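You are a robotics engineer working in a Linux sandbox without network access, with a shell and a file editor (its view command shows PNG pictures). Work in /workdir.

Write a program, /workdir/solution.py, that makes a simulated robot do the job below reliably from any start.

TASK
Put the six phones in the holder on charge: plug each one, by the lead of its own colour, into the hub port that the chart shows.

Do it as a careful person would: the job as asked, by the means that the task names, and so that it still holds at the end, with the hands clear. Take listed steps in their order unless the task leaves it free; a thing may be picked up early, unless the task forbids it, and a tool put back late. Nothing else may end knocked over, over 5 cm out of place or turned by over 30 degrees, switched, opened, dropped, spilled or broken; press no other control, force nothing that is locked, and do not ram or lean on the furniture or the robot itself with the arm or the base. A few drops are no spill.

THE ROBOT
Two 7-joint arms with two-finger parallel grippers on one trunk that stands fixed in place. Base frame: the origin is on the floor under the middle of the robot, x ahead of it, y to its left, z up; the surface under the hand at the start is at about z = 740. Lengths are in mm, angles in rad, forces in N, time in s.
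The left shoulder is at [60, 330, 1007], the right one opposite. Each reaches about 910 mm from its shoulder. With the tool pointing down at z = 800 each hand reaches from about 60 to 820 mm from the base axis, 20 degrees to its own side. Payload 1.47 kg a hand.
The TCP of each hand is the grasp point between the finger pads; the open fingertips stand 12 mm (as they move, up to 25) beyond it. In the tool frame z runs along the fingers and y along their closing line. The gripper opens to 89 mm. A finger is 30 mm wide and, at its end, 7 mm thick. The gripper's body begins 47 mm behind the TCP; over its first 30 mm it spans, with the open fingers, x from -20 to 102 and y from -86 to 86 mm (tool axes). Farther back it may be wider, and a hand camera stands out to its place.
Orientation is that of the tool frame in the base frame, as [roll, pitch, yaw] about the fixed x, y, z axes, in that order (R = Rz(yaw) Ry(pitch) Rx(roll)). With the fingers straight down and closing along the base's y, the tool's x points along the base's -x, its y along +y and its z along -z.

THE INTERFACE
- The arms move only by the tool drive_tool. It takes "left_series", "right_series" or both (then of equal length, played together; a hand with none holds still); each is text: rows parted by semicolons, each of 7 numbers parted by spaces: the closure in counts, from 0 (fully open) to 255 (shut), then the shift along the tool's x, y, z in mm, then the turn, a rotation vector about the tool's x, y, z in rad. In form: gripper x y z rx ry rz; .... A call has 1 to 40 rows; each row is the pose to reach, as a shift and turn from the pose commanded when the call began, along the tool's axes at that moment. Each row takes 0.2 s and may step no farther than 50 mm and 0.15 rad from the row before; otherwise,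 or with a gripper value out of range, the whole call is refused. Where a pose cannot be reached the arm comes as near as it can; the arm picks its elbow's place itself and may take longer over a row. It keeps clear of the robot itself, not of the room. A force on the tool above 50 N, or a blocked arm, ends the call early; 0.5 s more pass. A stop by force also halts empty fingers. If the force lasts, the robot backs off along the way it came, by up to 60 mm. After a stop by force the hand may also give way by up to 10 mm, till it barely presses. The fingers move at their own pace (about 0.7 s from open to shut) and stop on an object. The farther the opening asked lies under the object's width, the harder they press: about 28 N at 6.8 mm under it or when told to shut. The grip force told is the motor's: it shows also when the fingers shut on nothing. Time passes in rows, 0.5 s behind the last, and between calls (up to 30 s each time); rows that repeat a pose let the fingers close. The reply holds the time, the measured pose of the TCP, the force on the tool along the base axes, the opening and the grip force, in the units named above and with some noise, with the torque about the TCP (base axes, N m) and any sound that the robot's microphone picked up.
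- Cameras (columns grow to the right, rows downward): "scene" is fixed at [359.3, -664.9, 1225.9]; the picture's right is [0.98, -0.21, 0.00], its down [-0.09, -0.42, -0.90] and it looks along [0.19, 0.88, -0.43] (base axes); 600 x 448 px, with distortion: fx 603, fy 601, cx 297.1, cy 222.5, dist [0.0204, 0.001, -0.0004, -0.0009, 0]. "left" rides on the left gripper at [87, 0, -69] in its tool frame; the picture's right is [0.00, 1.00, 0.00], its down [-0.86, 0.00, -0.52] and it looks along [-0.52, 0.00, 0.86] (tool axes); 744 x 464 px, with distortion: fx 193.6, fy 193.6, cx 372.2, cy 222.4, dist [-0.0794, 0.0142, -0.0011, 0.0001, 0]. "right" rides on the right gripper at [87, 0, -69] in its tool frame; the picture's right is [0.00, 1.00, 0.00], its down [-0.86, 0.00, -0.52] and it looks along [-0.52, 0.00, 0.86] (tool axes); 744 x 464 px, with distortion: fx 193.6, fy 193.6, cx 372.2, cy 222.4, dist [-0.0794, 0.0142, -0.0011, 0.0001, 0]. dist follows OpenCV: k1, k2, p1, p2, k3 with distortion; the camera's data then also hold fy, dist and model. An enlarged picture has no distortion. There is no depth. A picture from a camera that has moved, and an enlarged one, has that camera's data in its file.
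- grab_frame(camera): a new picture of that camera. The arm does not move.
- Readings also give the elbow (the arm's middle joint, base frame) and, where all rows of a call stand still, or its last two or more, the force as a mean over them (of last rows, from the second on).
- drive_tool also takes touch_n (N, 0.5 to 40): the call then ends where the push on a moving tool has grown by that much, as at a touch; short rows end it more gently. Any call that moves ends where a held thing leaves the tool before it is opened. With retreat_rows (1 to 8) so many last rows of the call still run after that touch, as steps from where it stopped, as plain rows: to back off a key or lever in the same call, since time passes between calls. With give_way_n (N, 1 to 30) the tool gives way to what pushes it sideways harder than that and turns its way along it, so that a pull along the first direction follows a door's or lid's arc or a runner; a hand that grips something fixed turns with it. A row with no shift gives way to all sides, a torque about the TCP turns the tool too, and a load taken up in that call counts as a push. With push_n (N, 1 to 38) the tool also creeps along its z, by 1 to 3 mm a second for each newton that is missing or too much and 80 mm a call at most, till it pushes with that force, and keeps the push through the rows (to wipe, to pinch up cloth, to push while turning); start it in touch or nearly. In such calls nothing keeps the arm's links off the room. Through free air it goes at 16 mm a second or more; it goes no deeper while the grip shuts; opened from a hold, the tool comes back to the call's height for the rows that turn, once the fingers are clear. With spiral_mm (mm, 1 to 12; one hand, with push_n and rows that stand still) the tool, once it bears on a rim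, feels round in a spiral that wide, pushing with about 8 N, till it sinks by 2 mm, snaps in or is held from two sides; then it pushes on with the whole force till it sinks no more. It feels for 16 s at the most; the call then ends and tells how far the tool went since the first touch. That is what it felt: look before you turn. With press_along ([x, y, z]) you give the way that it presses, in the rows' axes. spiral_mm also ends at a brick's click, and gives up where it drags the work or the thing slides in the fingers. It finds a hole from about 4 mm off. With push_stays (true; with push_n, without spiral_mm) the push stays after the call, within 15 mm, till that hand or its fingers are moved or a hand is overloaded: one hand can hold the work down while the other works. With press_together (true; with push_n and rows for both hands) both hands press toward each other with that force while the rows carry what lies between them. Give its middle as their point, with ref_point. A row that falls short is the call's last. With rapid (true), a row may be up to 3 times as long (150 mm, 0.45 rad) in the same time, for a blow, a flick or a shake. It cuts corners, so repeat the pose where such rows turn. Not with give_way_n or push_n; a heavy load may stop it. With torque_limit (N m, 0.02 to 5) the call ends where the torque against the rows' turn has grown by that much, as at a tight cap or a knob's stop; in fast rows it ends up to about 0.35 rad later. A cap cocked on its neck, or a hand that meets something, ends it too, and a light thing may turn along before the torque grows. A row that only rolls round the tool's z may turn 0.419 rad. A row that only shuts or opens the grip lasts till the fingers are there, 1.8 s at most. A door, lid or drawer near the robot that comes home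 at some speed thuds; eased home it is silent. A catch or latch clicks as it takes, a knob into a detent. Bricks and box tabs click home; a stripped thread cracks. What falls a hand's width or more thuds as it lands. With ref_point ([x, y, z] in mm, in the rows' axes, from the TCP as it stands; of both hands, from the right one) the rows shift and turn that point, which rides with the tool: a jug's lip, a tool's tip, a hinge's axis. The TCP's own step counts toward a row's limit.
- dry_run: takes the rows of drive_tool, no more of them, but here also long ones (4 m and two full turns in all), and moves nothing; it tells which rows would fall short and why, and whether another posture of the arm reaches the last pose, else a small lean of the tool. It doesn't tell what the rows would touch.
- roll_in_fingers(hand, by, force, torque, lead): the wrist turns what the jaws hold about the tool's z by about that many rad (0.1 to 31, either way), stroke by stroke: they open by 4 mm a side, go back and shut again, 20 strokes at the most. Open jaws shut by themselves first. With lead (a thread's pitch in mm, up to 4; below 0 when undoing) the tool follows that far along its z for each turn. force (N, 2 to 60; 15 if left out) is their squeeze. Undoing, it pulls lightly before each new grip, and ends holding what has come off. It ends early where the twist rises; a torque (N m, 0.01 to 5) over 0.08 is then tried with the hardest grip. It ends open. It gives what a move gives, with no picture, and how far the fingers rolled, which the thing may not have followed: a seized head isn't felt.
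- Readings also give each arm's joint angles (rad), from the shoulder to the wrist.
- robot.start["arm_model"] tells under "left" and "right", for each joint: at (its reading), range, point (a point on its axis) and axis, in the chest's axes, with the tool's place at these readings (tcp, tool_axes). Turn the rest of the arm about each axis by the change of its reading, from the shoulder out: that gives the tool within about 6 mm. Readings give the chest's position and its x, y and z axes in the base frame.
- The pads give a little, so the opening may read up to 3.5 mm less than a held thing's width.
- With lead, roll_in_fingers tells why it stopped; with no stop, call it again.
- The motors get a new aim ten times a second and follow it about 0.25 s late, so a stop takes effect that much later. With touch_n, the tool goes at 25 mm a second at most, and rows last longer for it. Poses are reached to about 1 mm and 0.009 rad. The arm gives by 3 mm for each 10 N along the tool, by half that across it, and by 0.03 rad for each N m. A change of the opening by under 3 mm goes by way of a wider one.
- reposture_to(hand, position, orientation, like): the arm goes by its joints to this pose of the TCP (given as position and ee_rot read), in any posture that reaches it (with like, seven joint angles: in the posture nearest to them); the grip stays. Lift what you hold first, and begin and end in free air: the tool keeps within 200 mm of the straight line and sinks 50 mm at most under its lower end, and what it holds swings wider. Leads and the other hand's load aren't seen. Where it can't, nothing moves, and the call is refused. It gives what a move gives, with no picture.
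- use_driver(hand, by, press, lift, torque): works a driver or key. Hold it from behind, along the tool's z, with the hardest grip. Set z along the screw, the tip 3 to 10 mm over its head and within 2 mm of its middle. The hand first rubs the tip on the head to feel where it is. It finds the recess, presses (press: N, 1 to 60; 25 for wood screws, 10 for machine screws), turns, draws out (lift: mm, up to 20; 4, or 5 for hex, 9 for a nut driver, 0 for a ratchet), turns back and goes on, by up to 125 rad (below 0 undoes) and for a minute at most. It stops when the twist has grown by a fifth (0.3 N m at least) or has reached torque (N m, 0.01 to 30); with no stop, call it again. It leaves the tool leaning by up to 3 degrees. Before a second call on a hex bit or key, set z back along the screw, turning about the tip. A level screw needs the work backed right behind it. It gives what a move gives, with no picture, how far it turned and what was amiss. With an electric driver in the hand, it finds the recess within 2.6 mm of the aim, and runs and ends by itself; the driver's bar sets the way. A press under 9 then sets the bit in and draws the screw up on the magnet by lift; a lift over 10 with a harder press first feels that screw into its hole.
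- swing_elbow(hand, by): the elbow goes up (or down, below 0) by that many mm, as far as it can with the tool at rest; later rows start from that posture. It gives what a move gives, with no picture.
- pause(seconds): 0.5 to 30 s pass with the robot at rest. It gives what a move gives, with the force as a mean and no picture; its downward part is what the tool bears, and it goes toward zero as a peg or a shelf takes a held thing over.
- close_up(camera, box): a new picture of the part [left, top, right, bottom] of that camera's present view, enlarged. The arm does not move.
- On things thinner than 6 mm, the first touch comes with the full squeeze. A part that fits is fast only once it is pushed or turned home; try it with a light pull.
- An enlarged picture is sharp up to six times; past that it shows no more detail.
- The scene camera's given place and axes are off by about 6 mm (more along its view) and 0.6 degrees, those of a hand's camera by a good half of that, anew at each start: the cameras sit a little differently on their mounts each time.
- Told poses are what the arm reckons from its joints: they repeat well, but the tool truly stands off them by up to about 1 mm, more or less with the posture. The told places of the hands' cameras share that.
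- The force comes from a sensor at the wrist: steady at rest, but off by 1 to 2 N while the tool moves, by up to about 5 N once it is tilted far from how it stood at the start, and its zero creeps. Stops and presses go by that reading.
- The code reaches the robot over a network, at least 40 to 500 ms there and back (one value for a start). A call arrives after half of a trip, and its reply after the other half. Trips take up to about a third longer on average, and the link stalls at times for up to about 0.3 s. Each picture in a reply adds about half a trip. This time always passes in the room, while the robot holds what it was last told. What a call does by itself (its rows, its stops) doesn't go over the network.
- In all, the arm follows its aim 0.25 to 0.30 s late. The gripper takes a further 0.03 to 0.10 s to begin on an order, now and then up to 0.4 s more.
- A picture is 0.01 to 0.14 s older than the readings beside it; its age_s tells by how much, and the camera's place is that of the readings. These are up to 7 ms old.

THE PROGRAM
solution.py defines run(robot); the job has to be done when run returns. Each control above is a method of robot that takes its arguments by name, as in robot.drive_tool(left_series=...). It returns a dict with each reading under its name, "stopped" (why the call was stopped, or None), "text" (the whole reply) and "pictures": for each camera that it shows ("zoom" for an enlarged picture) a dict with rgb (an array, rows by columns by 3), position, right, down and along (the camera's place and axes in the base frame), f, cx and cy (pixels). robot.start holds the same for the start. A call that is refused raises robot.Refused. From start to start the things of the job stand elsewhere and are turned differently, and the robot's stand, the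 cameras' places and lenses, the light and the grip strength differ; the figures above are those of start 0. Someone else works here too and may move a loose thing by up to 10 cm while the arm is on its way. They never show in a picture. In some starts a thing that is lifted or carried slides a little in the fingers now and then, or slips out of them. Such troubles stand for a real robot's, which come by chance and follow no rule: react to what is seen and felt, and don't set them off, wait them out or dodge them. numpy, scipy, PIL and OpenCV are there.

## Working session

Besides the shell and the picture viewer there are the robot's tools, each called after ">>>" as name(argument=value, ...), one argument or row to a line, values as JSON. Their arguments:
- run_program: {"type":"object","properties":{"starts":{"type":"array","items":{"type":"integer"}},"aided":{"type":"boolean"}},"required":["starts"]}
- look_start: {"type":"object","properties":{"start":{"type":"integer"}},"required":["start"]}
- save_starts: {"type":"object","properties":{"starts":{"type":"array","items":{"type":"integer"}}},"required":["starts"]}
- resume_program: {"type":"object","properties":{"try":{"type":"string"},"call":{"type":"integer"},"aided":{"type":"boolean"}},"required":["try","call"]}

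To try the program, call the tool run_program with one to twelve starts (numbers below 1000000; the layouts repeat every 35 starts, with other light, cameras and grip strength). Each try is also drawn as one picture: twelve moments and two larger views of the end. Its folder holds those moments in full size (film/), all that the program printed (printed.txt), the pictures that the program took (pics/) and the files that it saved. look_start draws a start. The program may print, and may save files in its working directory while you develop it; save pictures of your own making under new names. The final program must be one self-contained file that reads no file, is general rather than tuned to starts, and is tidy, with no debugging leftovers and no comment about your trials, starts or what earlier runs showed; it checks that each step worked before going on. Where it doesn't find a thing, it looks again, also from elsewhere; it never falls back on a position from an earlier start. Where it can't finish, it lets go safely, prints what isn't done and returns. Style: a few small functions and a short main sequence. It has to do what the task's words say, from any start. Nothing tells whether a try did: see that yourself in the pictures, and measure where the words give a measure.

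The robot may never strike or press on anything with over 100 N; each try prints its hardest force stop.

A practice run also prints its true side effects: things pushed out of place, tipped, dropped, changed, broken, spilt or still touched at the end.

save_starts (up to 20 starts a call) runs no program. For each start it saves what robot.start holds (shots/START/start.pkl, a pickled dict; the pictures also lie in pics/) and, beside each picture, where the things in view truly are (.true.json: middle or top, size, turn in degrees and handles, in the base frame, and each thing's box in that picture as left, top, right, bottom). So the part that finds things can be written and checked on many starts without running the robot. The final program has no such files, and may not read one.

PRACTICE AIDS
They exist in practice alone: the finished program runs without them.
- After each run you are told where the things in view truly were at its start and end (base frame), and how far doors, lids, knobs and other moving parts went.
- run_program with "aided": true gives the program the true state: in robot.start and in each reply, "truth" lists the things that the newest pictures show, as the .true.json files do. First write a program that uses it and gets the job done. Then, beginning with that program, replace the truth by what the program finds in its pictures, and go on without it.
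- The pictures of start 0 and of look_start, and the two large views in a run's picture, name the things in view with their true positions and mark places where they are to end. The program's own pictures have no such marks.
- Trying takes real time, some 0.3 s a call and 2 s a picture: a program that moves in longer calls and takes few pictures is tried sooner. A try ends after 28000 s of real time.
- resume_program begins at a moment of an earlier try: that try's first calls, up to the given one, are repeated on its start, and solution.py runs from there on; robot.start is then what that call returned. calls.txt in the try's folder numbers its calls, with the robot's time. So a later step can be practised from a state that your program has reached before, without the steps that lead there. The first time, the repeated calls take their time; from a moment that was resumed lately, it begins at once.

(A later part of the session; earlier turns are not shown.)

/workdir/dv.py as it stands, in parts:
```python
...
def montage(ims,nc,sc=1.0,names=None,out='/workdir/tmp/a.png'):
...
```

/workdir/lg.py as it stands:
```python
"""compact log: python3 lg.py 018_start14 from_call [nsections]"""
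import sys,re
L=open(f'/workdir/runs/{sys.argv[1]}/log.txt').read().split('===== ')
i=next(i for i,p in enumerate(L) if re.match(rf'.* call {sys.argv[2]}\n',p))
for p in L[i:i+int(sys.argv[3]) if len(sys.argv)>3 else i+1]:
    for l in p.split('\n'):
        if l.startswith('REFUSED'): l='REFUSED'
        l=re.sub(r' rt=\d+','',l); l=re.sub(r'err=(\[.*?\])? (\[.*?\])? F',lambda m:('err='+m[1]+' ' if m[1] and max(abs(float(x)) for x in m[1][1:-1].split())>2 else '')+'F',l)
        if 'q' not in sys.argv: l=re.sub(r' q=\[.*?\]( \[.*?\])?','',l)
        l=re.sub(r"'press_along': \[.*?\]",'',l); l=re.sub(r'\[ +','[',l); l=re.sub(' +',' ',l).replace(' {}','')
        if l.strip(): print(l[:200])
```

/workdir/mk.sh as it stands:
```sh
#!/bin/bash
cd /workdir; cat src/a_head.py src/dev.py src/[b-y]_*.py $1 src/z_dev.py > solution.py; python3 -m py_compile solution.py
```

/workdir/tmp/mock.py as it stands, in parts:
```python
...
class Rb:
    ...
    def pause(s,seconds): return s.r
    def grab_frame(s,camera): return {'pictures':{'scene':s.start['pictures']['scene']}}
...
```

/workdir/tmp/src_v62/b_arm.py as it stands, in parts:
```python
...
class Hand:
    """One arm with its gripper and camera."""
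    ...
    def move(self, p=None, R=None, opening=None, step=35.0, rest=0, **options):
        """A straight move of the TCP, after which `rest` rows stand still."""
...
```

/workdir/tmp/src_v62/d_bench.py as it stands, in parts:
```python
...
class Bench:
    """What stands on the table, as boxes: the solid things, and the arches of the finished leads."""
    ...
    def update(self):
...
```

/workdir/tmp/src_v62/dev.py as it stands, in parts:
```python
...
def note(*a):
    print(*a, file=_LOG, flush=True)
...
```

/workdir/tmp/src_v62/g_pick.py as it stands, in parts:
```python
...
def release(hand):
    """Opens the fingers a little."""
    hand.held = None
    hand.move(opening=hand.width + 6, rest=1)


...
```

```bash
cd /workdir && export PYTHONPATH=$PYTHONPATH:/workdir:/workdir/tmp && python3 lg.py 028_start39 64 4 | cut -c1-260 | head -120; ls runs/028_start39 | head -40
```

```text
yellow hand_over 0 98.7 call 64
 move l t=100.0 p=[400.1 339.1 1034.7] F=[-0.1 0.2 0. ] w=50.5 
 repo r t=102.0 p=[615.7 -86.6 1082.3] F=[-0.1 0.3 -0.3] w=12.7 
 move r t=105.3 p=[615. -85.6 1261.2] F=[0. 0. -0.2] w=12.7 
 move r t=108.5 p=[536.7 -146.5 1261. ] F=[-0.2 0.1 -0.3] w=12.7 
 repo l t=110.5 p=[403.2 278.9 1009.1] F=[-0.4 1. 0. ] w=50.5 
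 repo l t=111.9 p=[403.6 217.8 987.4] F=[-0.6 0.8 0.7] w=50.5 
 repo l t=113.6 p=[426.9 151. 967.3] F=[-0.5 1.1 0.8] w=50.5 
 repo l t=115.2 p=[402.6 32.6 926.5] F=[-0.1 1. 0.6] w=50.5 
 repo l t=116.6 p=[397.7 -27.3 905.2] F=[0.4 0.7 0.7] w=50.5 
hang 118.3 2e-05
 move l t=120.0 p=[377.9 -105.6 904.8] F=[0.1 0.4 0.8] w=50.5 
pair (array([11.4, 5.6, 10.1]), array([-0.64, -0.11, 0.65]), 0.8, '')
present 0.0 -0.57 0.25
 repo r t=122.3 p=[537.3 -146.7 1251.4] F=[0.1 -0.1 -0.2] w=13.2 
 move r t=123.7 p=[537.7 -145.4 1251.2] F=[0.4 0.3 -0.3] w=13.2 
 move r t=127.0 p=[510.8 -167.3 1252.3] F=[0. 0.1 -0.1] w=13.2 
 repo l t=128.3 p=[397.7 -27.2 905.5] F=[0.3 0.6 0.4] w=50.5 
hang 130.0 0.01533
hang 131.8 0.00559
hang 133.6 0.0
 move l t=135.2 p=[377.3 -105.7 904.5] F=[0.2 0.3 0.6] w=50.5 
pair (array([-1.3, 3. , 0.9]), array([-0.07, -0.25, 0.58]), 0.83, '')
 repo l t=137.9 p=[432. -111.1 873.2] F=[0.5 0.7 0.4] w=50.5 
 repo l t=139.2 p=[454.5 -108.3 864.7] F=[0.8 0.2 0.2] w=50.5 
near 0.25 [-0.15 -0.18 0.56] 0.48 
 move l t=140.9 p=[488.9 -119.5 855. ] F=[0.3 0.5 0.1] w=50.5 
 move l t=142.4 p=[488.8 -119.5 855.1] F=[0.2 0.4 0.2] w=15.9 
width 15.9
yellow plug_in 0 142.4 call 96
 repo r t=143.7 p=[574.1 -77.6 1110.9] F=[0. 0. 0.3] w=12.7 
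 repo l t=145.4 p=[504. 47.6 893.5] F=[0.1 0.6 0.7] w=15.9 
 move l t=146.7 p=[534.9 47.7 892.2] F=[0.2 0.9 0.6] w=15.9 
held 0.81 moved [0.8 -1.2 0.4] 
 move l t=148.6 p=[533.2 47.3 831.1] F=[0.3 1.3 0.5] w=15.9 
socket [-1.8 -1.2 0. ] 0.93 
 move l t=150.0 p=[517.2 47.5 815.7] F=[0. 1. 0.9] w=15.9 
 move l t=152.1 p=[517.3 46.8 805.7] err=[-0.3 -0.4 7.7] F=[0.2 1. 1.4] w=15.9 {'touch_n': 3} stopped in row 7 (left hand): the force on the tool changed by as much as was asked; the commanded pose no
poke 2.3 stopped in row 7 (left hand): 
 move l t=153.2 p=[533.3 47.4 811. ] F=[0. 0.8 0.7] w=15.9 
 move l t=154.9 p=[533.9 47.5 805.8] err=[1.1 0.3 2.1] F=[2.2 0.4 0.6] w=15.9 {'touch_n': 3} stopped in row 4 (left hand): the force on the tool changed by as much as was asked; the commanded pose now
rim -0.1 stopped in row 4 (left hand): 
 move l t=158.6 p=[533.2 45.9 796.6] F=[0.6 1.4 2.9] w=15.9 {'push_n': 18, , 'spiral_mm': 2.5} stopped in row 3 (left hand): it sank and bears again, or is held from two sides; the commanded pose is n
SEAT the yellow lead's plug for the hub 9.1 snap [[-1.0, -0.5, -6.1]] it sank and bears again, or is held from two sides; the comm
SNAPPED
 move l t=160.0 p=[533.2 45.9 796.7] F=[0.3 1.2 0.7] w=21.6 
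 move l t=161.3 p=[533. 45.9 812. ] F=[0.2 0.9 0.8] w=21.6 
 move l t=162.9 p=[473.5 46. 842.9] F=[0.6 1.2 0.8] w=21.6 
yellow plug_in 0 162.9 call 111
 move l t=164.2 p=[473.7 46. 914.7] F=[0.4 0.9 0.9] w=21.6 
 repo l t=165.9 p=[461.1 108.2 926.2] err=[3. -5.3 3.2] F=[9.6 -10.1 1.4] w=24.0 
HEARD pop
 repo l t=167.6 p=[454.8 212.8 962.6] F=[-0.5 1. 0.9] w=21.6 heard: pop
 repo l t=169.3 p=[426.7 244.8 996.3] F=[-0.1 0.5 0.5] w=21.9 
HEARD thud
 repo l t=171.2 p=[399.6 340.5 1037. ] F=[0.2 0.3 -0.3] w=21.6 heard: thud
 repo r t=173.3 p=[608.2 -47.9 1059.1] F=[-0.1 -0.5 0.2] w=13.2 
 repo r t=175.1 p=[652.5 -14.2 1007.3] F=[0.1 0. 0.1] w=13.2 
 repo r t=176.9 p=[651.9 -6.6 963.9] F=[0.2 -0.2 0.4] w=13.2 
 move r t=178.0 p=[681.6 -6.8 963.3] F=[0. -0.3 0.3] w=13.2 
held 0.81 moved [1.6 -1.9 1. ] 
 move r t=179.4 p=[680.8 -5.3 926. ] F=[0.4 -0.4 0.2] w=13.2 
socket [-0.2 0.2 0. ] 0.99 
 move r t=180.7 p=[679.7 -16.8 912.8] F=[0.2 -0.8 0.3] w=13.2 
 move r t=182.9 p=[679.8 -16.9 903.3] err=[-0.2 -0.2 8.8] F=[-0.1 -0.2 1.1] w=13.2 {'touch_n': 3} stopped in row 8 (right hand): the force on the tool changed by as much as was asked; the commanded po
poke 1.2 stopped in row 8 (right hand):
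 move r t=184.0 p=[680.3 -5. 907.8] F=[0.1 -0.4 -0.2] w=13.2 
 move r t=185.4 p=[681. -4.2 902.6] F=[-0.2 -0.8 2.6] w=13.2 {'touch_n': 3} 
rim 0.7 
 move r t=188.7 p=[680.3 -4.3 895.4] F=[-0.1 -0.6 2.7] w=13.2 {'push_n': 18, , 'spiral_mm': 2.5} stopped in row 3 (right hand): it sank and bears again, or is held from two sides; the commanded pose i
SEAT the yellow lead's plug for the phone 7.9 snap [[-0.8, -0.2, -6.5]] it sank and bears again, or is held from two sides; the com
SNAPPED
 move r t=190.6 p=[680.4 -4.2 895.5] F=[0.2 -0.2 0.1] w=18.9 
 move r t=191.8 p=[680.5 -4.3 910.7] F=[0. -0.3 0.1] w=18.9 
 move r t=193.5 p=[620.3 -4.1 941.1] F=[-0.1 -0.2 0.4] w=18.9 
withdraw right -0.16
 move r t=195.5 p=[494.7 -4.7 956.4] F=[0.1 -0.3 0.7] w=18.9 
all inspect 0 195.5 call 134
 repo r t=197.9 p=[487.3 -83.8 974.6] F=[0.2 -0.2 0.2] w=18.9 
 repo r t=199.7 p=[453.9 -174.5 1000.8] F=[-0.1 -0.1 0.2] w=18.9 
 repo r t=201.3 p=[400.1 -280. 1036.5] F=[0. -0.1 0.5] w=18.9 
 repo l t=203.7 p=[490.2 180.2 1009. ] F=[0.4 0.7 -0.1] w=21.6 
 repo l t=205.1 p=[528.2 99.8 996.2] F=[0.3 0.8 -0.1] w=21.6 
 repo l t=207.3 p=[445.9 262. 1022.2] F=[0.2 0.7 0.2] w=21.6 
 repo l t=208.7 p=[399.7 340.6 1037.4] F=[0.4 0.2 -0.6] w=21.6 
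 repo r t=210.9 p=[488.8 -120.3 1010.2] F=[0. 0.1 0.2] w=18.9 
 repo r t=212.2 p=[528.9 -40. 997. ] F=[-0.2 0.2 0.3] w=18.9 
inspect the yellow lead's plug for the hub 0.92 0.03
inspect the yellow lead's plug for the phone 0.28 1.0
001_search_yellow.pkl
002_close_yellow.pkl
003_hang_yellow.pkl
004_hang_yellow.pkl
005_hang_yellow.pkl
006_hang_yellow.pkl
007_near_yellow.pkl
008_held_yellow.pkl
009_socket_yellow.pkl
010_seated_yellow.pkl
011_held_yellow.pkl
012_socket_yellow.pkl
013_seated_yellow.pkl
014_scene.pkl
015_inspect_yellow.pkl
016_inspect_yellow.pkl
017_search_yellow.pkl
018_search_yellow.pkl
019_search_yellow.pkl
020_scene.pkl
021_search_yellow.pkl
022_search_yellow.pkl
023_search_yellow.pkl
024_search_yellow.pkl
025_search_yellow.pkl
026_search_yellow.pkl
027_search_yellow.pkl
028_scene.pkl
029_search_yellow.pkl
030_search_yellow.pkl
031_search_yellow.pkl
032_search_yellow.pkl
033_search_yellow.pkl
034_search_yellow.pkl
035_search_yellow.pkl
036_scene.pkl
037_search_yellow.pkl
038_search_yellow.pkl
039_search_yellow.pkl
040_search_yellow.pkl
```

```bash
cd /workdir && export PYTHONPATH=$PYTHONPATH:/workdir:/workdir/tmp && cat tmp/v.py; ls runs/028_start39/ | grep -v pkl; ls runs/028_start39/film; ls runs/028_start39/pics | head -5;  ls runs/028_start39/pics | wc -l; python3 tmp/v.py "028_start39/006_* 028_start39/007_* 028_start39/008_* 028_start39/010_* 028_start39/014_* 028_start39/016_*" 3 0.8
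```

```text
from dv import *
look(sys.argv[1],int(sys.argv[2]),float(sys.argv[3]),int(sys.argv[4]) if len(sys.argv)>4 else None)
calls.txt
film
film.png
log.txt
pics
printed.txt
solution.py
00_0s.png
01_95s.png
02_344s.png
03_534s.png
04_722s.png
05_1037s.png
06_1393s.png
07_1532s.png
08_1669s.png
09_1793s.png
10_1986s.png
11_2062s.png
000_left.json
000_left.png
000_right.json
000_right.png
000_scene.json
854
```

View /workdir/tmp/a.png

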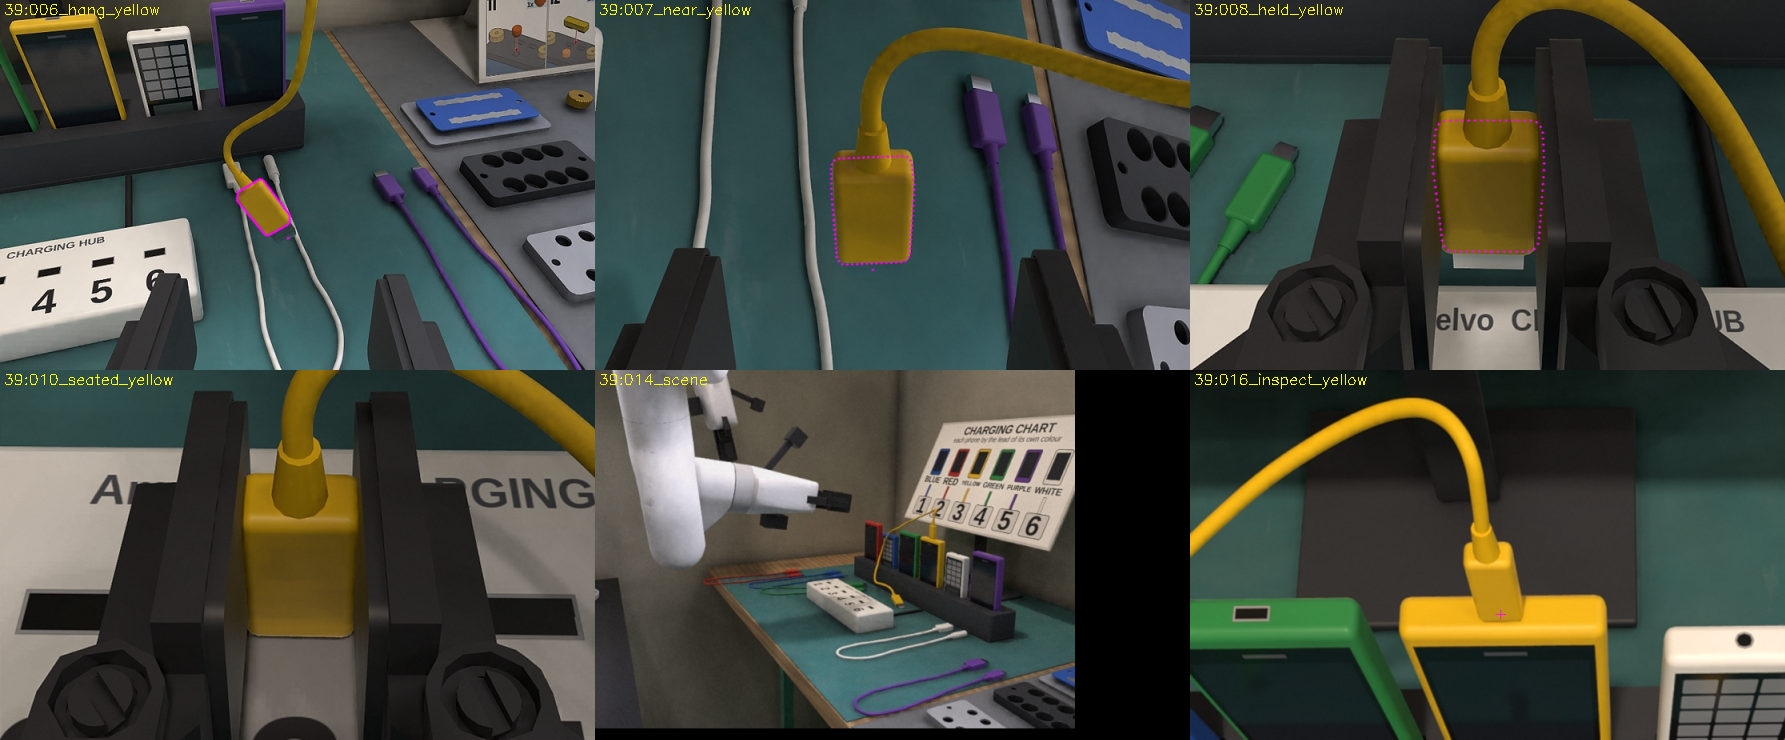

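```bash
cd /workdir; sed -n 104,118p runs/028_start39/calls.txt | cut -c1-200; ls runs/028_start39/pics | grep png | sed -n 1,40p | tr '\n' ' '
```

```text
104 152.1 s drive_tool
105 153.2 s drive_tool
106 154.9 s drive_tool
107 158.6 s drive_tool
108 158.7 s close_up
109 160.0 s drive_tool
110 161.3 s drive_tool
111 162.9 s drive_tool
112 164.2 s drive_tool
113 165.9 s reposture_to
114 167.6 s reposture_to
115 169.3 s reposture_to
116 171.2 s reposture_to
117 173.3 s reposture_to
118 175.1 s reposture_to
000_left.png 000_right.png 000_scene.png 007_zoom.png 010_zoom.png 015_zoom.png 021_zoom.png 025_zoom.png 036_zoom.png 038_zoom.png 047_zoom.png 054_zoom.png 056_zoom.png 060_zoom.png 066_zoom.png 074_zoom.png 093_zoom.png 096_zoom.png 098_zoom.png 1001_zoom.png 1003_zoom.png 1004_scene.png 1008_zoom.png 1010_zoom.png 1012_zoom.png 1014_zoom.png 1016_zoom.png 1019_zoom.png 1021_zoom.png 1022_scene.png 1026_zoom.png 1028_zoom.png 1030_zoom.png 1032_zoom.png 1034_zoom.png 1037_zoom.png 1039_zoom.png 1040_scene.png 1044_zoom.png 1046_zoom.png 
```

```bash
cd /workdir && cat tmp/probe.py | head -60; cat dv.py | head -80
```

```text
def run(robot):
    b = Bench()
    L, Rr = hands = [Hand(robot, side, b) for side in ("left", "right")]
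    L.other, Rr.other = Rr, L
    survey(hands)
    for l in b.leads:
        if l.colour != 'red':
            for e in l.ends: e.done=True
        else: lead=l
    b.update()
    park(L); park(Rr)
    fetch(lead)
    class W:
        Refused=robot.Refused
        def __getattr__(s,n):
            def call(**k):
                note('CALL',n,{a:np.round(v,3).tolist() if not isinstance(v,str) else v[:60] for a,v in k.items()})
                r=getattr(robot,n)(**k); note(r['text'][:900]); return r
            return call
    L.robot=W()
    attempt(hang,L)
    L.hear(L.robot.pause(seconds=1.0))
import pickle, glob, sys, os, numpy as np, cv2, importlib.util
sys.path.insert(0,'/workdir')
src=''.join(open(f).read() for f in ['/workdir/src/a_head.py','/workdir/src/dev.py']+sorted(glob.glob('/workdir/src/[b-y]_*.py')))
os.path.exists('/workdir/tmp/lib.py') and open('/workdir/tmp/lib.py').read()==src or open('/workdir/tmp/lib.py','w').write(src)
sys.path.insert(0,'/workdir/tmp')
from lib import *
import lib
np.set_printoptions(precision=2,suppress=True,linewidth=170)
def load(f):
    d=pickle.load(open(f,'rb')); v=View.__new__(View); v.white=np.full(3,210.); v.paints={}; v.__dict__.update(d)
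    v.rgb=cv2.imdecode(d['rgb'],1)[...,::-1].copy(); v.name=os.path.basename(f)[:-4]; return v
def montage(ims,nc,sc=1.0,names=None,out='/workdir/tmp/a.png'):
    H=max(i.shape[0] for i in ims); W=max(i.shape[1] for i in ims); t=[]
    for k,i in enumerate(ims):
        if i.ndim==2: i=np.dstack([i]*3)
        c=np.zeros((H,W,3),np.uint8); c[:i.shape[0],:i.shape[1]]=i
        c=cv2.resize(c,None,fx=sc,fy=sc,interpolation=cv2.INTER_AREA if sc<1 else cv2.INTER_CUBIC)
        if names: cv2.putText(c,str(names[k]),(3,14),0,0.5,(255,255,0),1)
        t.append(c)
    while len(t)%nc: t.append(np.zeros_like(t[0]))
    cv2.imwrite(out,np.vstack([np.hstack(t[j:j+nc]) for j in range(0,len(t),nc)])[...,::-1])
def show(files,nc,sc):
    vs=[load(f) for f in files]; montage([v.rgb for v in vs],nc,sc,[v.name for v in vs])
def calib(v,d,side):
    m,h,W=pickle.load(open('/workdir/tmp/cal.pkl','rb'))[d,side]; v.white=W; v.place(m); v.hub=h; return v
def draw(v,plug,im=None,col=(255,0,255)):
    im=v.rgb.copy() if im is None else im
    pts,_=outline(v,plug)
    for u in v.project(plug.at+np.vstack([pts,[[plug.kind.tip,0,0]]])@plug.axes.T): cv2.circle(im,tuple(np.round(u*16).astype(int)),16,col,-1,cv2.LINE_AA,4)
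    return im
KINDS={k.name:k for k in (WIDE,FLAT,ROUND,CABLE)}
def P(t): return Plug(t[0],KINDS[t[1]],*t[2:])
def drawn(f):
    v=load(f); im=v.rgb.copy()
    for t in [t for t in getattr(v,"plugs",[]) if t[1]!="cable"]: draw(v,P(t),im)
    if hasattr(v,'socket'): cv2.drawMarker(im,tuple(np.round(v.project(v.socket)).astype(int)),(255,0,255),0,12)
    return im
def look(pat,nc,sc,crop=None):
    fs=sorted(f for p in pat.split() for f in glob.glob('/workdir/runs/'+p+'.pkl'))
    montage([drawn(f)[:,crop:744-crop] if crop else drawn(f) for f in fs],nc,sc,[f.split('/')[-2].split('start')[1]+':'+os.path.basename(f)[:-4] for f in fs])
```

```bash
cd /workdir && cat > tmp/probe.py <<'EOF'
def run(robot):
    def shots():
        robot.close_up(camera='scene', box=[200, 40, 500, 290]); robot.grab_frame(camera='left')
    b = Bench()
    st = dict(robot.start)
    st['pictures'] = {s: robot.grab_frame(camera=s)['pictures'][s] for s in ('left', 'right')}
    st.update({k: v for k, v in robot.pause(seconds=0.5).items() if k != 'pictures'})
    note(list(st))
    class W:
        Refused = robot.Refused; start = st
        def __getattr__(s, n): return getattr(robot, n)
    L, Rr = hands = [Hand(W(), side, b) for side in ("left", "right")]
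    L.other, Rr.other = Rr, L
    L.closure = Rr.closure = 255
    b.hub = np.array([544, 30, 775.]); b.update()
    shots()
    release(L)
    L.move(L.p + 16 * Z, step=8); shots()
    L.move(L.p + [-60, 0, 30], step=15); shots()
    L.move(L.p + [0, 0, 72], step=25); shots()
    L.move(L.p + [-5, 30, 5], step=25); shots()
EOF
./mk.sh tmp/probe.py
```

```text
(no output)
```

>>> resume_program(
  try="028_start39",
  call=107,
)

```text
start 39: the program ran to its end; ended at 168 s after 18 calls; force stops 0; side effects: ch yellow lead b is still touched; ch yellow lead is still touched; picture: runs/029_start39/film.png
truly, at the start (base frame, mm): red charging lead middle [427.0, 329.0, 742.0]; red wide plug middle [547.0, 333.0, 744.0], turned -97.0 degrees; red small plug middle [543.0, 297.0, 744.0], turned -97.0 degrees; blue charging lead middle [511.0, 265.0, 742.0]; blue wide plug middle [631.0, 283.0, 744.0], turned -94.0 degrees; blue small plug middle [632.0, 247.0, 745.0], turned -94.0 degrees; green charging lead middle [512.0, 188.0, 742.0]; green wide plug middle [630.0, 165.0, 744.0], turned -109.0 degrees; green small plug middle [618.0, 131.0, 744.0], turned -109.0 degrees; yellow charging lead middle [533.0, -37.0, 758.0]; yellow wide plug middle [619.0, -49.0, 744.0], turned -83.0 degrees; yellow small plug middle [623.0, -85.0, 744.0], turned -83.0 degrees; white charging lead middle [530.0, -142.0, 742.0]; white wide plug middle [649.0, -123.0, 744.0], turned -89.0 degrees; white small plug middle [652.0, -159.0, 745.0], turned -89.0 degrees; purple charging lead middle [480.0, -279.0, 742.0]
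truly, at the end (base frame, mm): red charging lead middle [427.0, 329.0, 742.0]; red wide plug middle [547.0, 333.0, 744.0], turned -97.0 degrees; red small plug middle [543.0, 297.0, 744.0], turned -97.0 degrees; blue charging lead middle [511.0, 265.0, 742.0]; blue wide plug middle [631.0, 283.0, 744.0], turned -94.0 degrees; blue small plug middle [632.0, 247.0, 745.0], turned -94.0 degrees; green charging lead middle [512.0, 188.0, 742.0]; green wide plug middle [630.0, 165.0, 744.0], turned -109.0 degrees; green small plug middle [618.0, 131.0, 744.0], turned -109.0 degrees; yellow charging lead middle [511.0, 20.0, 953.0]; yellow wide plug middle [542.0, 47.0, 789.0], turned 90.0 degrees; yellow small plug middle [585.0, -91.0, 1091.0], turned -137.0 degrees; white charging lead middle [530.0, -142.0, 742.0]; white wide plug middle [649.0, -123.0, 744.0], turned -89.0 degrees; white small plug middle [652.0, -159.0, 745.0], turned -89.0 degrees; purple charging lead middle [480.0, -279.0, 742.0]
```

```bash
cd /workdir && export PYTHONPATH=$PYTHONPATH:/workdir:/workdir/tmp && cut -c1-200 runs/029_start39/log.txt; ls runs/029_start39/pics | grep png | tr '\n' ' '; python3 - <<'EOF'
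from dv import *
z=sorted(glob.glob('runs/029_start39/pics/*_zoom.png')); l=sorted(glob.glob('runs/029_start39/pics/*_left.png'))[-5:]
z=z[-5:]
ims=[cv2.imread(f)[...,::-1] for f in z]+[cv2.imread(f)[:,72:672,::-1] for f in l]
montage(ims,5,0.65,[f[-12:] for f in z+l])
EOF
```

```text
['stopped', 'text', 't', 'left_position', 'left_ee_rot', 'left_force', 'left_mean force', 'left_wrist_torque', 'left_width', 'left_grip_force', 'left_joint angles', 'left_elbow', 'right_position', 'ri
  move l t=161.6 rt=156 p=[533.   45.9 796.7] err=  F=[0.5 0.8 0.7] w=21.6 q=[ 0.18  0.65  0.63  2.35 -2.39  1.41  2.7 ] {} 
  move l t=162.8 rt=157 p=[533.3  46.1 812.4] err=[ 0.3  0.2 -0.3]  F=[0.3 1.2 0.8] w=21.6 q=[ 0.16  0.6   0.65  2.37 -2.37  1.38  2.69] {} 
  move l t=164.8 rt=163 p=[473.8  45.9 842.3] err=[ 0.5 -0.2 -0.1]  F=[0.3 0.6 0.3] w=21.6 q=[ 0.18  0.43  0.76  2.52 -2.2   1.4   2.72] {} 
  move l t=166.3 rt=166 p=[473.3  46.5 914.4] err=[-0.5  0.6  0.1]  F=[0.2 1.  0.6] w=21.6 q=[ 0.09  0.12  0.84  2.55 -2.05  1.14  2.63] {} 
  move l t=167.7 rt=170 p=[468.4  76.3 919. ] err=[ 0.1 -0.2 -0.4]  F=[ 0.5 -0.1  1. ] w=21.9 q=[ 0.06 -0.01  0.82  2.63 -2.08  1.04  2.68] {} 
END cpu 1 real 172
134_left.png 135_right.png 137_zoom.png 138_left.png 141_zoom.png 142_left.png 144_zoom.png 145_left.png 147_zoom.png 148_left.png 151_zoom.png 152_left.png 
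```

View /workdir/tmp/a.png

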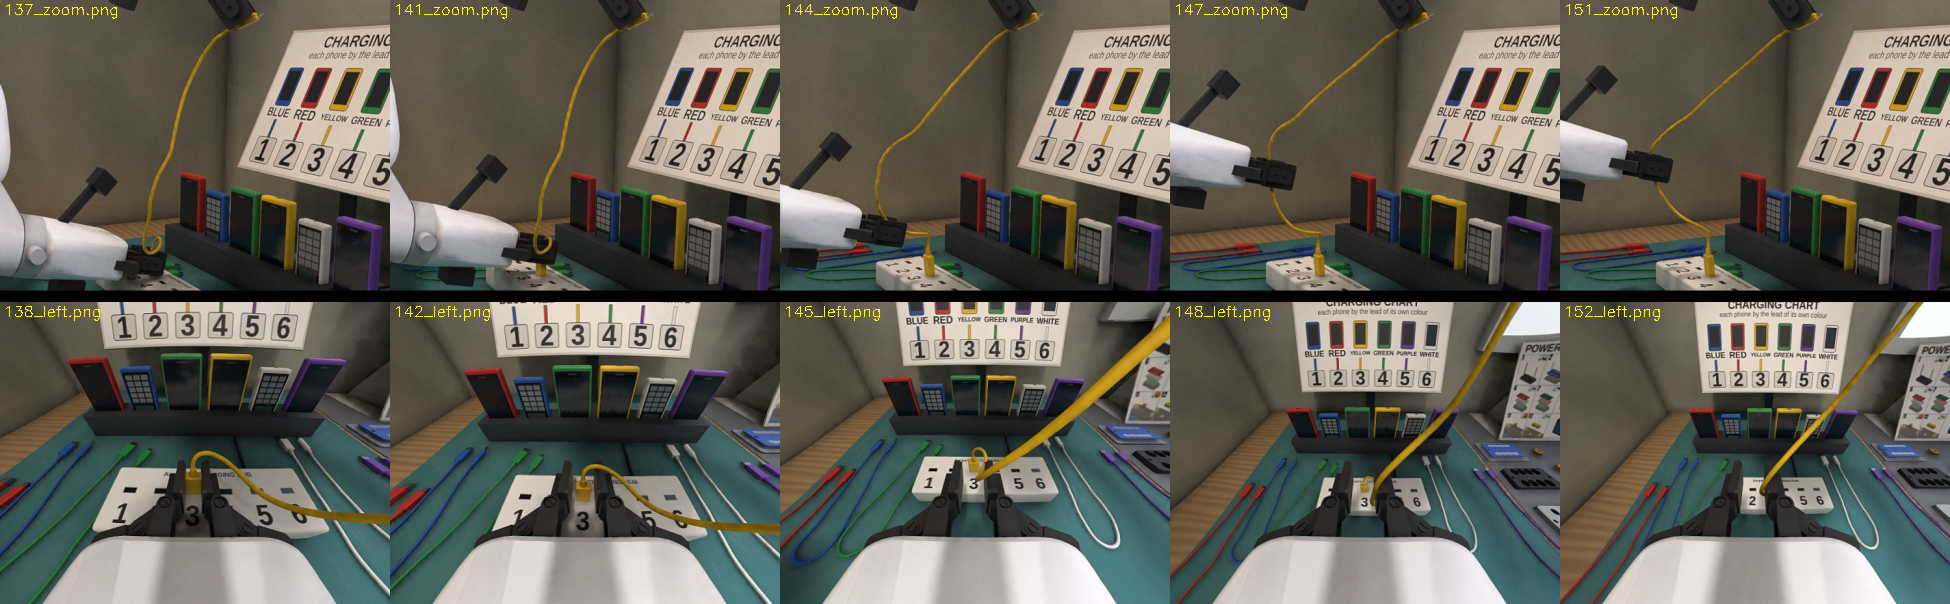

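```bash
cd /workdir && export PYTHONPATH=$PYTHONPATH:/workdir:/workdir/tmp && for f in runs/021_*/log.txt runs/022_*/log.txt runs/023_*/log.txt runs/028_*/log.txt; do awk -v f=$f '/^=====/{s=$0} /^HEARD.*pop/{print f, s, "|", substr(p,1,60)} {p=$0}' $f; done; for s in 42 43; do grep -n "green plug_in" runs/028_start$s/log.txt; done; python3 lg.py 028_start42 180 1 | cut -c1-200 | tail -25; ls runs/028_start42 | grep green | tr '\n' ' '; ls runs/028_start43 | grep green | tr '\n' ' '
```

```text
runs/021_start62/log.txt ===== yellow plug_in 0 154.0 call 88 |   move r t=187.0 rt=366 p=[681.7  43.8 909.9] err=[-1.1  0.2
runs/021_start62/log.txt ===== yellow unplug 2 236.6 call 137 | width 15.6
runs/022_start10/log.txt ===== yellow unplug 1 174.8 call 102 | width 16.0
runs/022_start10/log.txt ===== blue unplug 1 454.1 call 274 | width 16.0
runs/022_start13/log.txt ===== yellow plug_in 0 156.0 call 89 |   move l t=175.0 rt=337 p=[483.8  97.1 813.5] err=[ 0.2  0.1
runs/022_start27/log.txt ===== purple unplug 1 679.6 call 375 | width 15.9
runs/023_start56/log.txt ===== yellow unplug 1 156.9 call 89 | width 15.9
runs/028_start39/log.txt ===== yellow plug_in 0 162.9 call 111 |   repo l t=165.9 rt=234 p=[461.1 108.2 926.2] err=[ 3.  -5.3
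182:===== green plug_in 0 273.1 call 166
203:===== green plug_in 0 298.3 call 182
203:===== green plug_in 0 323.6 call 187
226:===== green plug_in 0 351.7 call 205
013_search_green.pkl 014_close_green.pkl 015_hang_green.pkl 016_hang_green.pkl 017_hang_green.pkl 018_hang_green.pkl 019_near_green.pkl 020_held_green.pkl 021_socket_green.pkl 022_seated_green.pkl 023_held_green.pkl 024_socket_green.pkl 025_seated_green.pkl 077_inspect_green.pkl 078_inspect_green.pkl 015_search_green.pkl 016_close_green.pkl 017_hang_green.pkl 018_hang_green.pkl 019_hang_green.pkl 020_hang_green.pkl 021_near_green.pkl 022_held_green.pkl 023_socket_green.pkl 024_seated_green.pkl 025_held_green.pkl 026_socket_green.pkl 027_seated_green.pkl 028_held_green.pkl 029_socket_green.pkl 030_seated_green.pkl 080_inspect_green.pkl 081_inspect_green.pkl Traceback (most recent call last):
  File "/workdir/lg.py", line 4, in <module>
    i=next(i for i,p in enumerate(L) if re.match(rf'.* call {sys.argv[2]}\n',p))
StopIteration
```

```bash
cd /workdir && export PYTHONPATH=$PYTHONPATH:/workdir:/workdir/tmp && python3 lg.py 028_start42 182 1 | cut -c1-180 | tail -19; python3 lg.py 028_start43 205 1 | cut -c1-180 | tail -30; python3 tmp/v.py "028_start42/025_* 028_start42/078_* 028_start43/030_* 028_start43/081_* 028_start44/0*seated_green 028_start44/0*inspect_green" 4 0.65
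```

```text
 repo l t=313.4 p=[651.8 68.2 964.9] F=[2.4 0.9 -0.7] w=13.2 
 move l t=315.0 p=[682. 68. 965.] F=[2.2 0.9 -0.6] w=13.2 
held 0.83 moved [1. 0. 0.7] 
 move l t=316.8 p=[680.6 66.9 928.8] F=[2.2 0.8 -0.6] w=13.2 
socket [-0.6 0.2 0. ] 0.99 
 move l t=318.4 p=[680.7 80.9 914.4] F=[2.1 1.1 -0.6] w=13.2 
 move l t=320.9 p=[680.2 79.9 904.9] err=[-0. -0.2 8.5] F=[2.1 1.1 0.3] w=13.2 {'touch_n': 3} stopped in row 9 (left hand): the force on the tool changed by as much as was asked; t
poke 1.5 stopped in row 9 (left hand): 
 move l t=322.1 p=[680.8 68.7 909.5] F=[2. 0.9 -0.6] w=13.2 
 move l t=323.7 p=[681.3 68.2 904.3] F=[2.2 1.8 1.6] w=13.2 {'touch_n': 3} 
rim 0.6 
 move l t=326.8 p=[680.6 68. 897.8] F=[2.1 1.5 1.6] w=13.2 {'push_n': 18, , 'spiral_mm': 2.5} stopped in row 3 (left hand): it sank and bears again, or is held from two sides; the 
SEAT the green lead's plug for the phone 7.1 snap [[-0.7, -0.1, -5.6]] it sank and bears again, or is held from two sides; the comm
SNAPPED
 move l t=328.6 p=[680.6 68.1 897.8] F=[2.1 1. -0.4] w=18.8 
 move l t=329.8 p=[680.4 68.3 912.5] F=[1.8 0.7 -2.7] w=18.8 
 move l t=331.6 p=[620.3 67.7 943.4] F=[2.2 0.9 -0.7] w=18.8 
withdraw left -0.2
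 move l t=333.9 p=[493.5 67.6 955.6] F=[2.4 1.3 -0.5] w=18.8 
 repo l t=367.1 p=[651.6 66.5 962.5] F=[1.4 -1.1 -0.1] w=13.3 
 move l t=368.4 p=[681.4 66.4 962.3] F=[1.1 -0.7 -0.3] w=13.3 
held 0.8 moved [0.8 -0.4 0.5] 
 move l t=370.4 p=[680. 67.1 926. ] F=[1.1 -0.9 -0.1] w=13.3 
socket [0. 0.4 0. ] 0.96 
 move l t=372.1 p=[680.3 78.5 911.6] F=[1.5 -0.9 -0.3] w=13.3 
 move l t=374.4 p=[681.2 79. 903.8] err=[0.6 -0.2 9.9] F=[1.2 -0.7 1. ] w=13.3 {'touch_n': 3} stopped in row 7 (left hand): the force on the tool changed by as much as was asked; t
poke 0.1 stopped in row 7 (left hand): 
 move l t=375.6 p=[680.7 67.3 908.2] F=[1.4 -0.9 -0.4] w=13.3 
 move l t=377.2 p=[680.8 67.2 905.8] err=[0.1 -0. 4. ] F=[1.1 -0.9 -0.2] w=13.3 {'touch_n': 3} stopped in row 4 (left hand): the force on the tool changed by as much as was asked; 
rim -2.0 stopped in row 4 (left hand): 
 move l t=379.0 p=[680.5 67.1 915.2] F=[1.2 -0.9 -0.5] w=13.3 
 move l t=380.6 p=[680.3 66.9 961.8] F=[1.3 -1.1 -0.6] w=13.3 
held 0.8 moved [0. 0.2 0. ] 
 move l t=382.6 p=[681.2 67.9 926.2] F=[1.4 -0.9 0. ] w=13.3 
socket [0.2 0.4 0. ] 0.94 
 move l t=384.4 p=[680.8 55. 911.1] F=[1.2 -1.1 -0.3] w=13.3 
 move l t=386.6 p=[681. 54.9 904. ] err=[0.1 -0.5 10.2] F=[1. -0.8 0.6] w=13.3 {'touch_n': 3} stopped in row 7 (left hand): the force on the tool changed by as much as was asked; t
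poke -0.2 stopped in row 7 (left hand): 
 move l t=387.8 p=[680.4 67.7 909.1] F=[1. -1.1 -0.2] w=13.3 
 move l t=389.5 p=[680.7 67.6 903.5] F=[1.1 -0.8 2.5] w=13.3 {'touch_n': 3} 
rim 0.5 
 move l t=393.1 p=[680.8 67.3 896.5] F=[0.9 -1. 1.3] w=12.7 {'push_n': 18, , 'spiral_mm': 2.5} stopped in row 3 (left hand): it sank and bears again, or is held from two sides; the
SEAT the green lead's plug for the phone 7.5 snap [[-0.4, -0.3, -6.7]] it sank and bears again, or is held from two sides; the comm
SNAPPED
 move l t=395.0 p=[680.8 67.4 896.8] F=[1.2 -0.6 1.2] w=18.9 
 move l t=397.4 p=[681.1 66.8 912.2] F=[1.2 -0.9 -1.7] w=18.9 
 move l t=400.0 p=[622. 67.2 941.5] F=[1.3 -1. 0.2] w=19.2 
withdraw left -0.17
 move l t=402.3 p=[494.1 67.5 955.3] F=[1.6 -0.8 -0.3] w=19.2 
```

View /workdir/tmp/a.png

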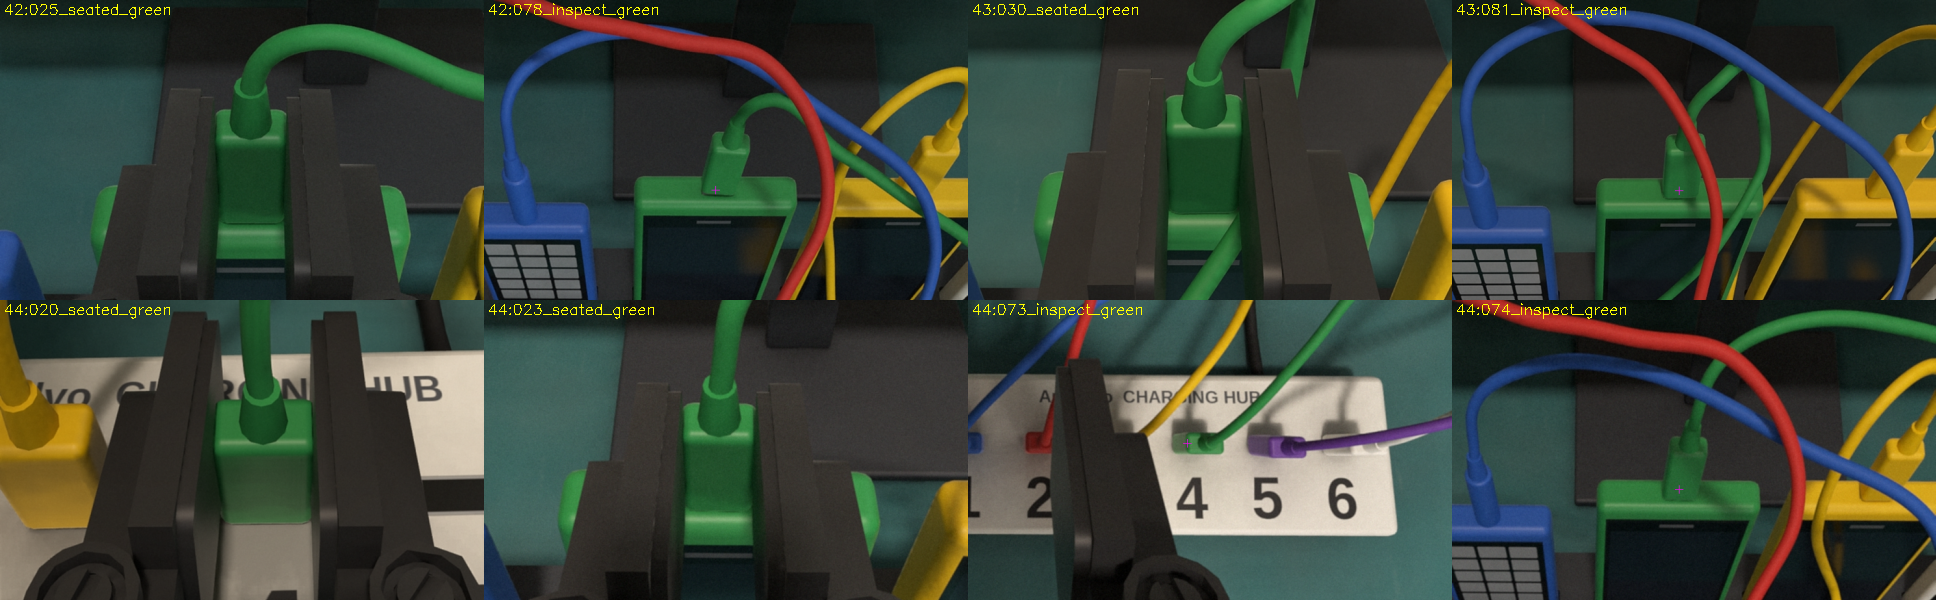

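```bash
cd /workdir && grep -n "326.8\|328.6\|329.8" runs/028_start42/calls.txt; cat > tmp/probe.py <<'EOF'
def run(robot):
    def shots(what):
        r = robot.close_up(camera='scene', box=[300, 110, 420, 210])
        for t in r.get('truth') or []:
            if 'green' in t['name'] and 'lead' not in t['name'] and 'wide' not in t['name']: note(what, {k: v for k, v in t.items() if k not in ('box', 'size')})
    b = Bench()
    st = dict(robot.start)
    st['pictures'] = {s: robot.grab_frame(camera=s)['pictures'][s] for s in ('left', 'right')}
    st.update({k: v for k, v in robot.pause(seconds=0.5).items() if k != 'pictures'})
    class W:
        Refused = robot.Refused; start = st
        def __getattr__(s, n): return getattr(robot, n)
    L, Rr = hands = [Hand(W(), side, b) for side in ("left", "right")]
    L.other, Rr.other = Rr, L
    L.closure = 255
    b.hub = np.array([544, 30, 775.]); b.update()
    note([t['name'] for t in robot.grab_frame(camera='scene')['truth']])
    shots('held'); p0 = L.p.copy()
    release(L); shots('released')
    for i in range(4):
        L.move(p0 + 4 * (i + 1) * Z, step=8, rest=2); shots(f'up{i}')
    L.move(L.p + [-60, 0, 30], step=15); shots('back')
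    L.move(p0 + [-60, 0, 0], step=15); L.move(p0 + 2 * Z, step=15, rest=1); shots('again')
    L.move(opening=0, rest=1); shots('grip')
    L.move(push_n=10, press_along=(L.R.T @ -Z).tolist(), rest=5); shots('pushed')
    release(L); shots('released')
    L.move(L.p + [-60, 0, 6], step=15); shots('straight back')
EOF
./mk.sh tmp/probe.py
```

```text
199:199 326.8 s drive_tool
201:201 328.6 s drive_tool
202:202 329.8 s drive_tool
```

>>> resume_program(
  try="028_start42",
  call=199,
  aided=true,
)

```text
start 42: the program ran to its end; ended at 353 s after 28 calls; force stops 0; side effects: none; picture: runs/030_start42/film.png
truly, at the start (base frame, mm): red charging lead middle [534.0, 409.0, 741.0]; red wide plug middle [644.0, 363.0, 744.0], turned -122.0 degrees; red small plug middle [625.0, 332.0, 744.0], turned -122.0 degrees; blue charging lead middle [493.0, 296.0, 742.0]; blue wide plug middle [612.0, 276.0, 744.0], turned -108.0 degrees; blue small plug middle [604.0, 241.0, 745.0], turned -108.0 degrees; green charging lead middle [516.0, 172.0, 742.0]; green wide plug middle [614.0, 152.0, 744.0], turned -78.0 degrees; green small plug middle [621.0, 117.0, 744.0], turned -78.0 degrees; yellow charging lead middle [578.0, -79.0, 743.0]; yellow wide plug middle [637.0, 23.0, 744.0], turned -72.0 degrees; yellow small plug middle [648.0, -11.0, 744.0], turned -72.0 degrees; white charging lead middle [416.0, -196.0, 742.0]; white wide plug middle [533.0, -169.0, 744.0], turned -86.0 degrees; white small plug middle [540.0, -204.0, 745.0], turned -86.0 degrees; purple charging lead middle [522.0, -290.0, 742.0]
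truly, at the end (base frame, mm): red charging lead middle [534.0, 409.0, 741.0]; red wide plug middle [644.0, 363.0, 744.0], turned -122.0 degrees; red small plug middle [625.0, 332.0, 744.0], turned -122.0 degrees; blue charging lead middle [493.0, 296.0, 742.0]; blue wide plug middle [612.0, 276.0, 744.0], turned -108.0 degrees; blue small plug middle [604.0, 241.0, 745.0], turned -108.0 degrees; green charging lead middle [620.0, -32.0, 895.0]; green wide plug middle [544.0, 13.0, 788.0], turned 90.0 degrees; green small plug middle [705.0, 67.0, 888.0], turned 88.0 degrees; yellow charging lead middle [645.0, 30.0, 851.0]; yellow wide plug middle [544.0, 47.0, 788.0], turned 91.0 degrees; yellow small plug middle [705.0, -7.0, 888.0], turned 90.0 degrees; white charging lead middle [416.0, -196.0, 742.0]; white wide plug middle [533.0, -169.0, 744.0], turned -86.0 degrees; white small plug middle [540.0, -204.0, 745.0], turned -86.0 degrees; purple charging lead middle [522.0, -290.0, 742.0]
```

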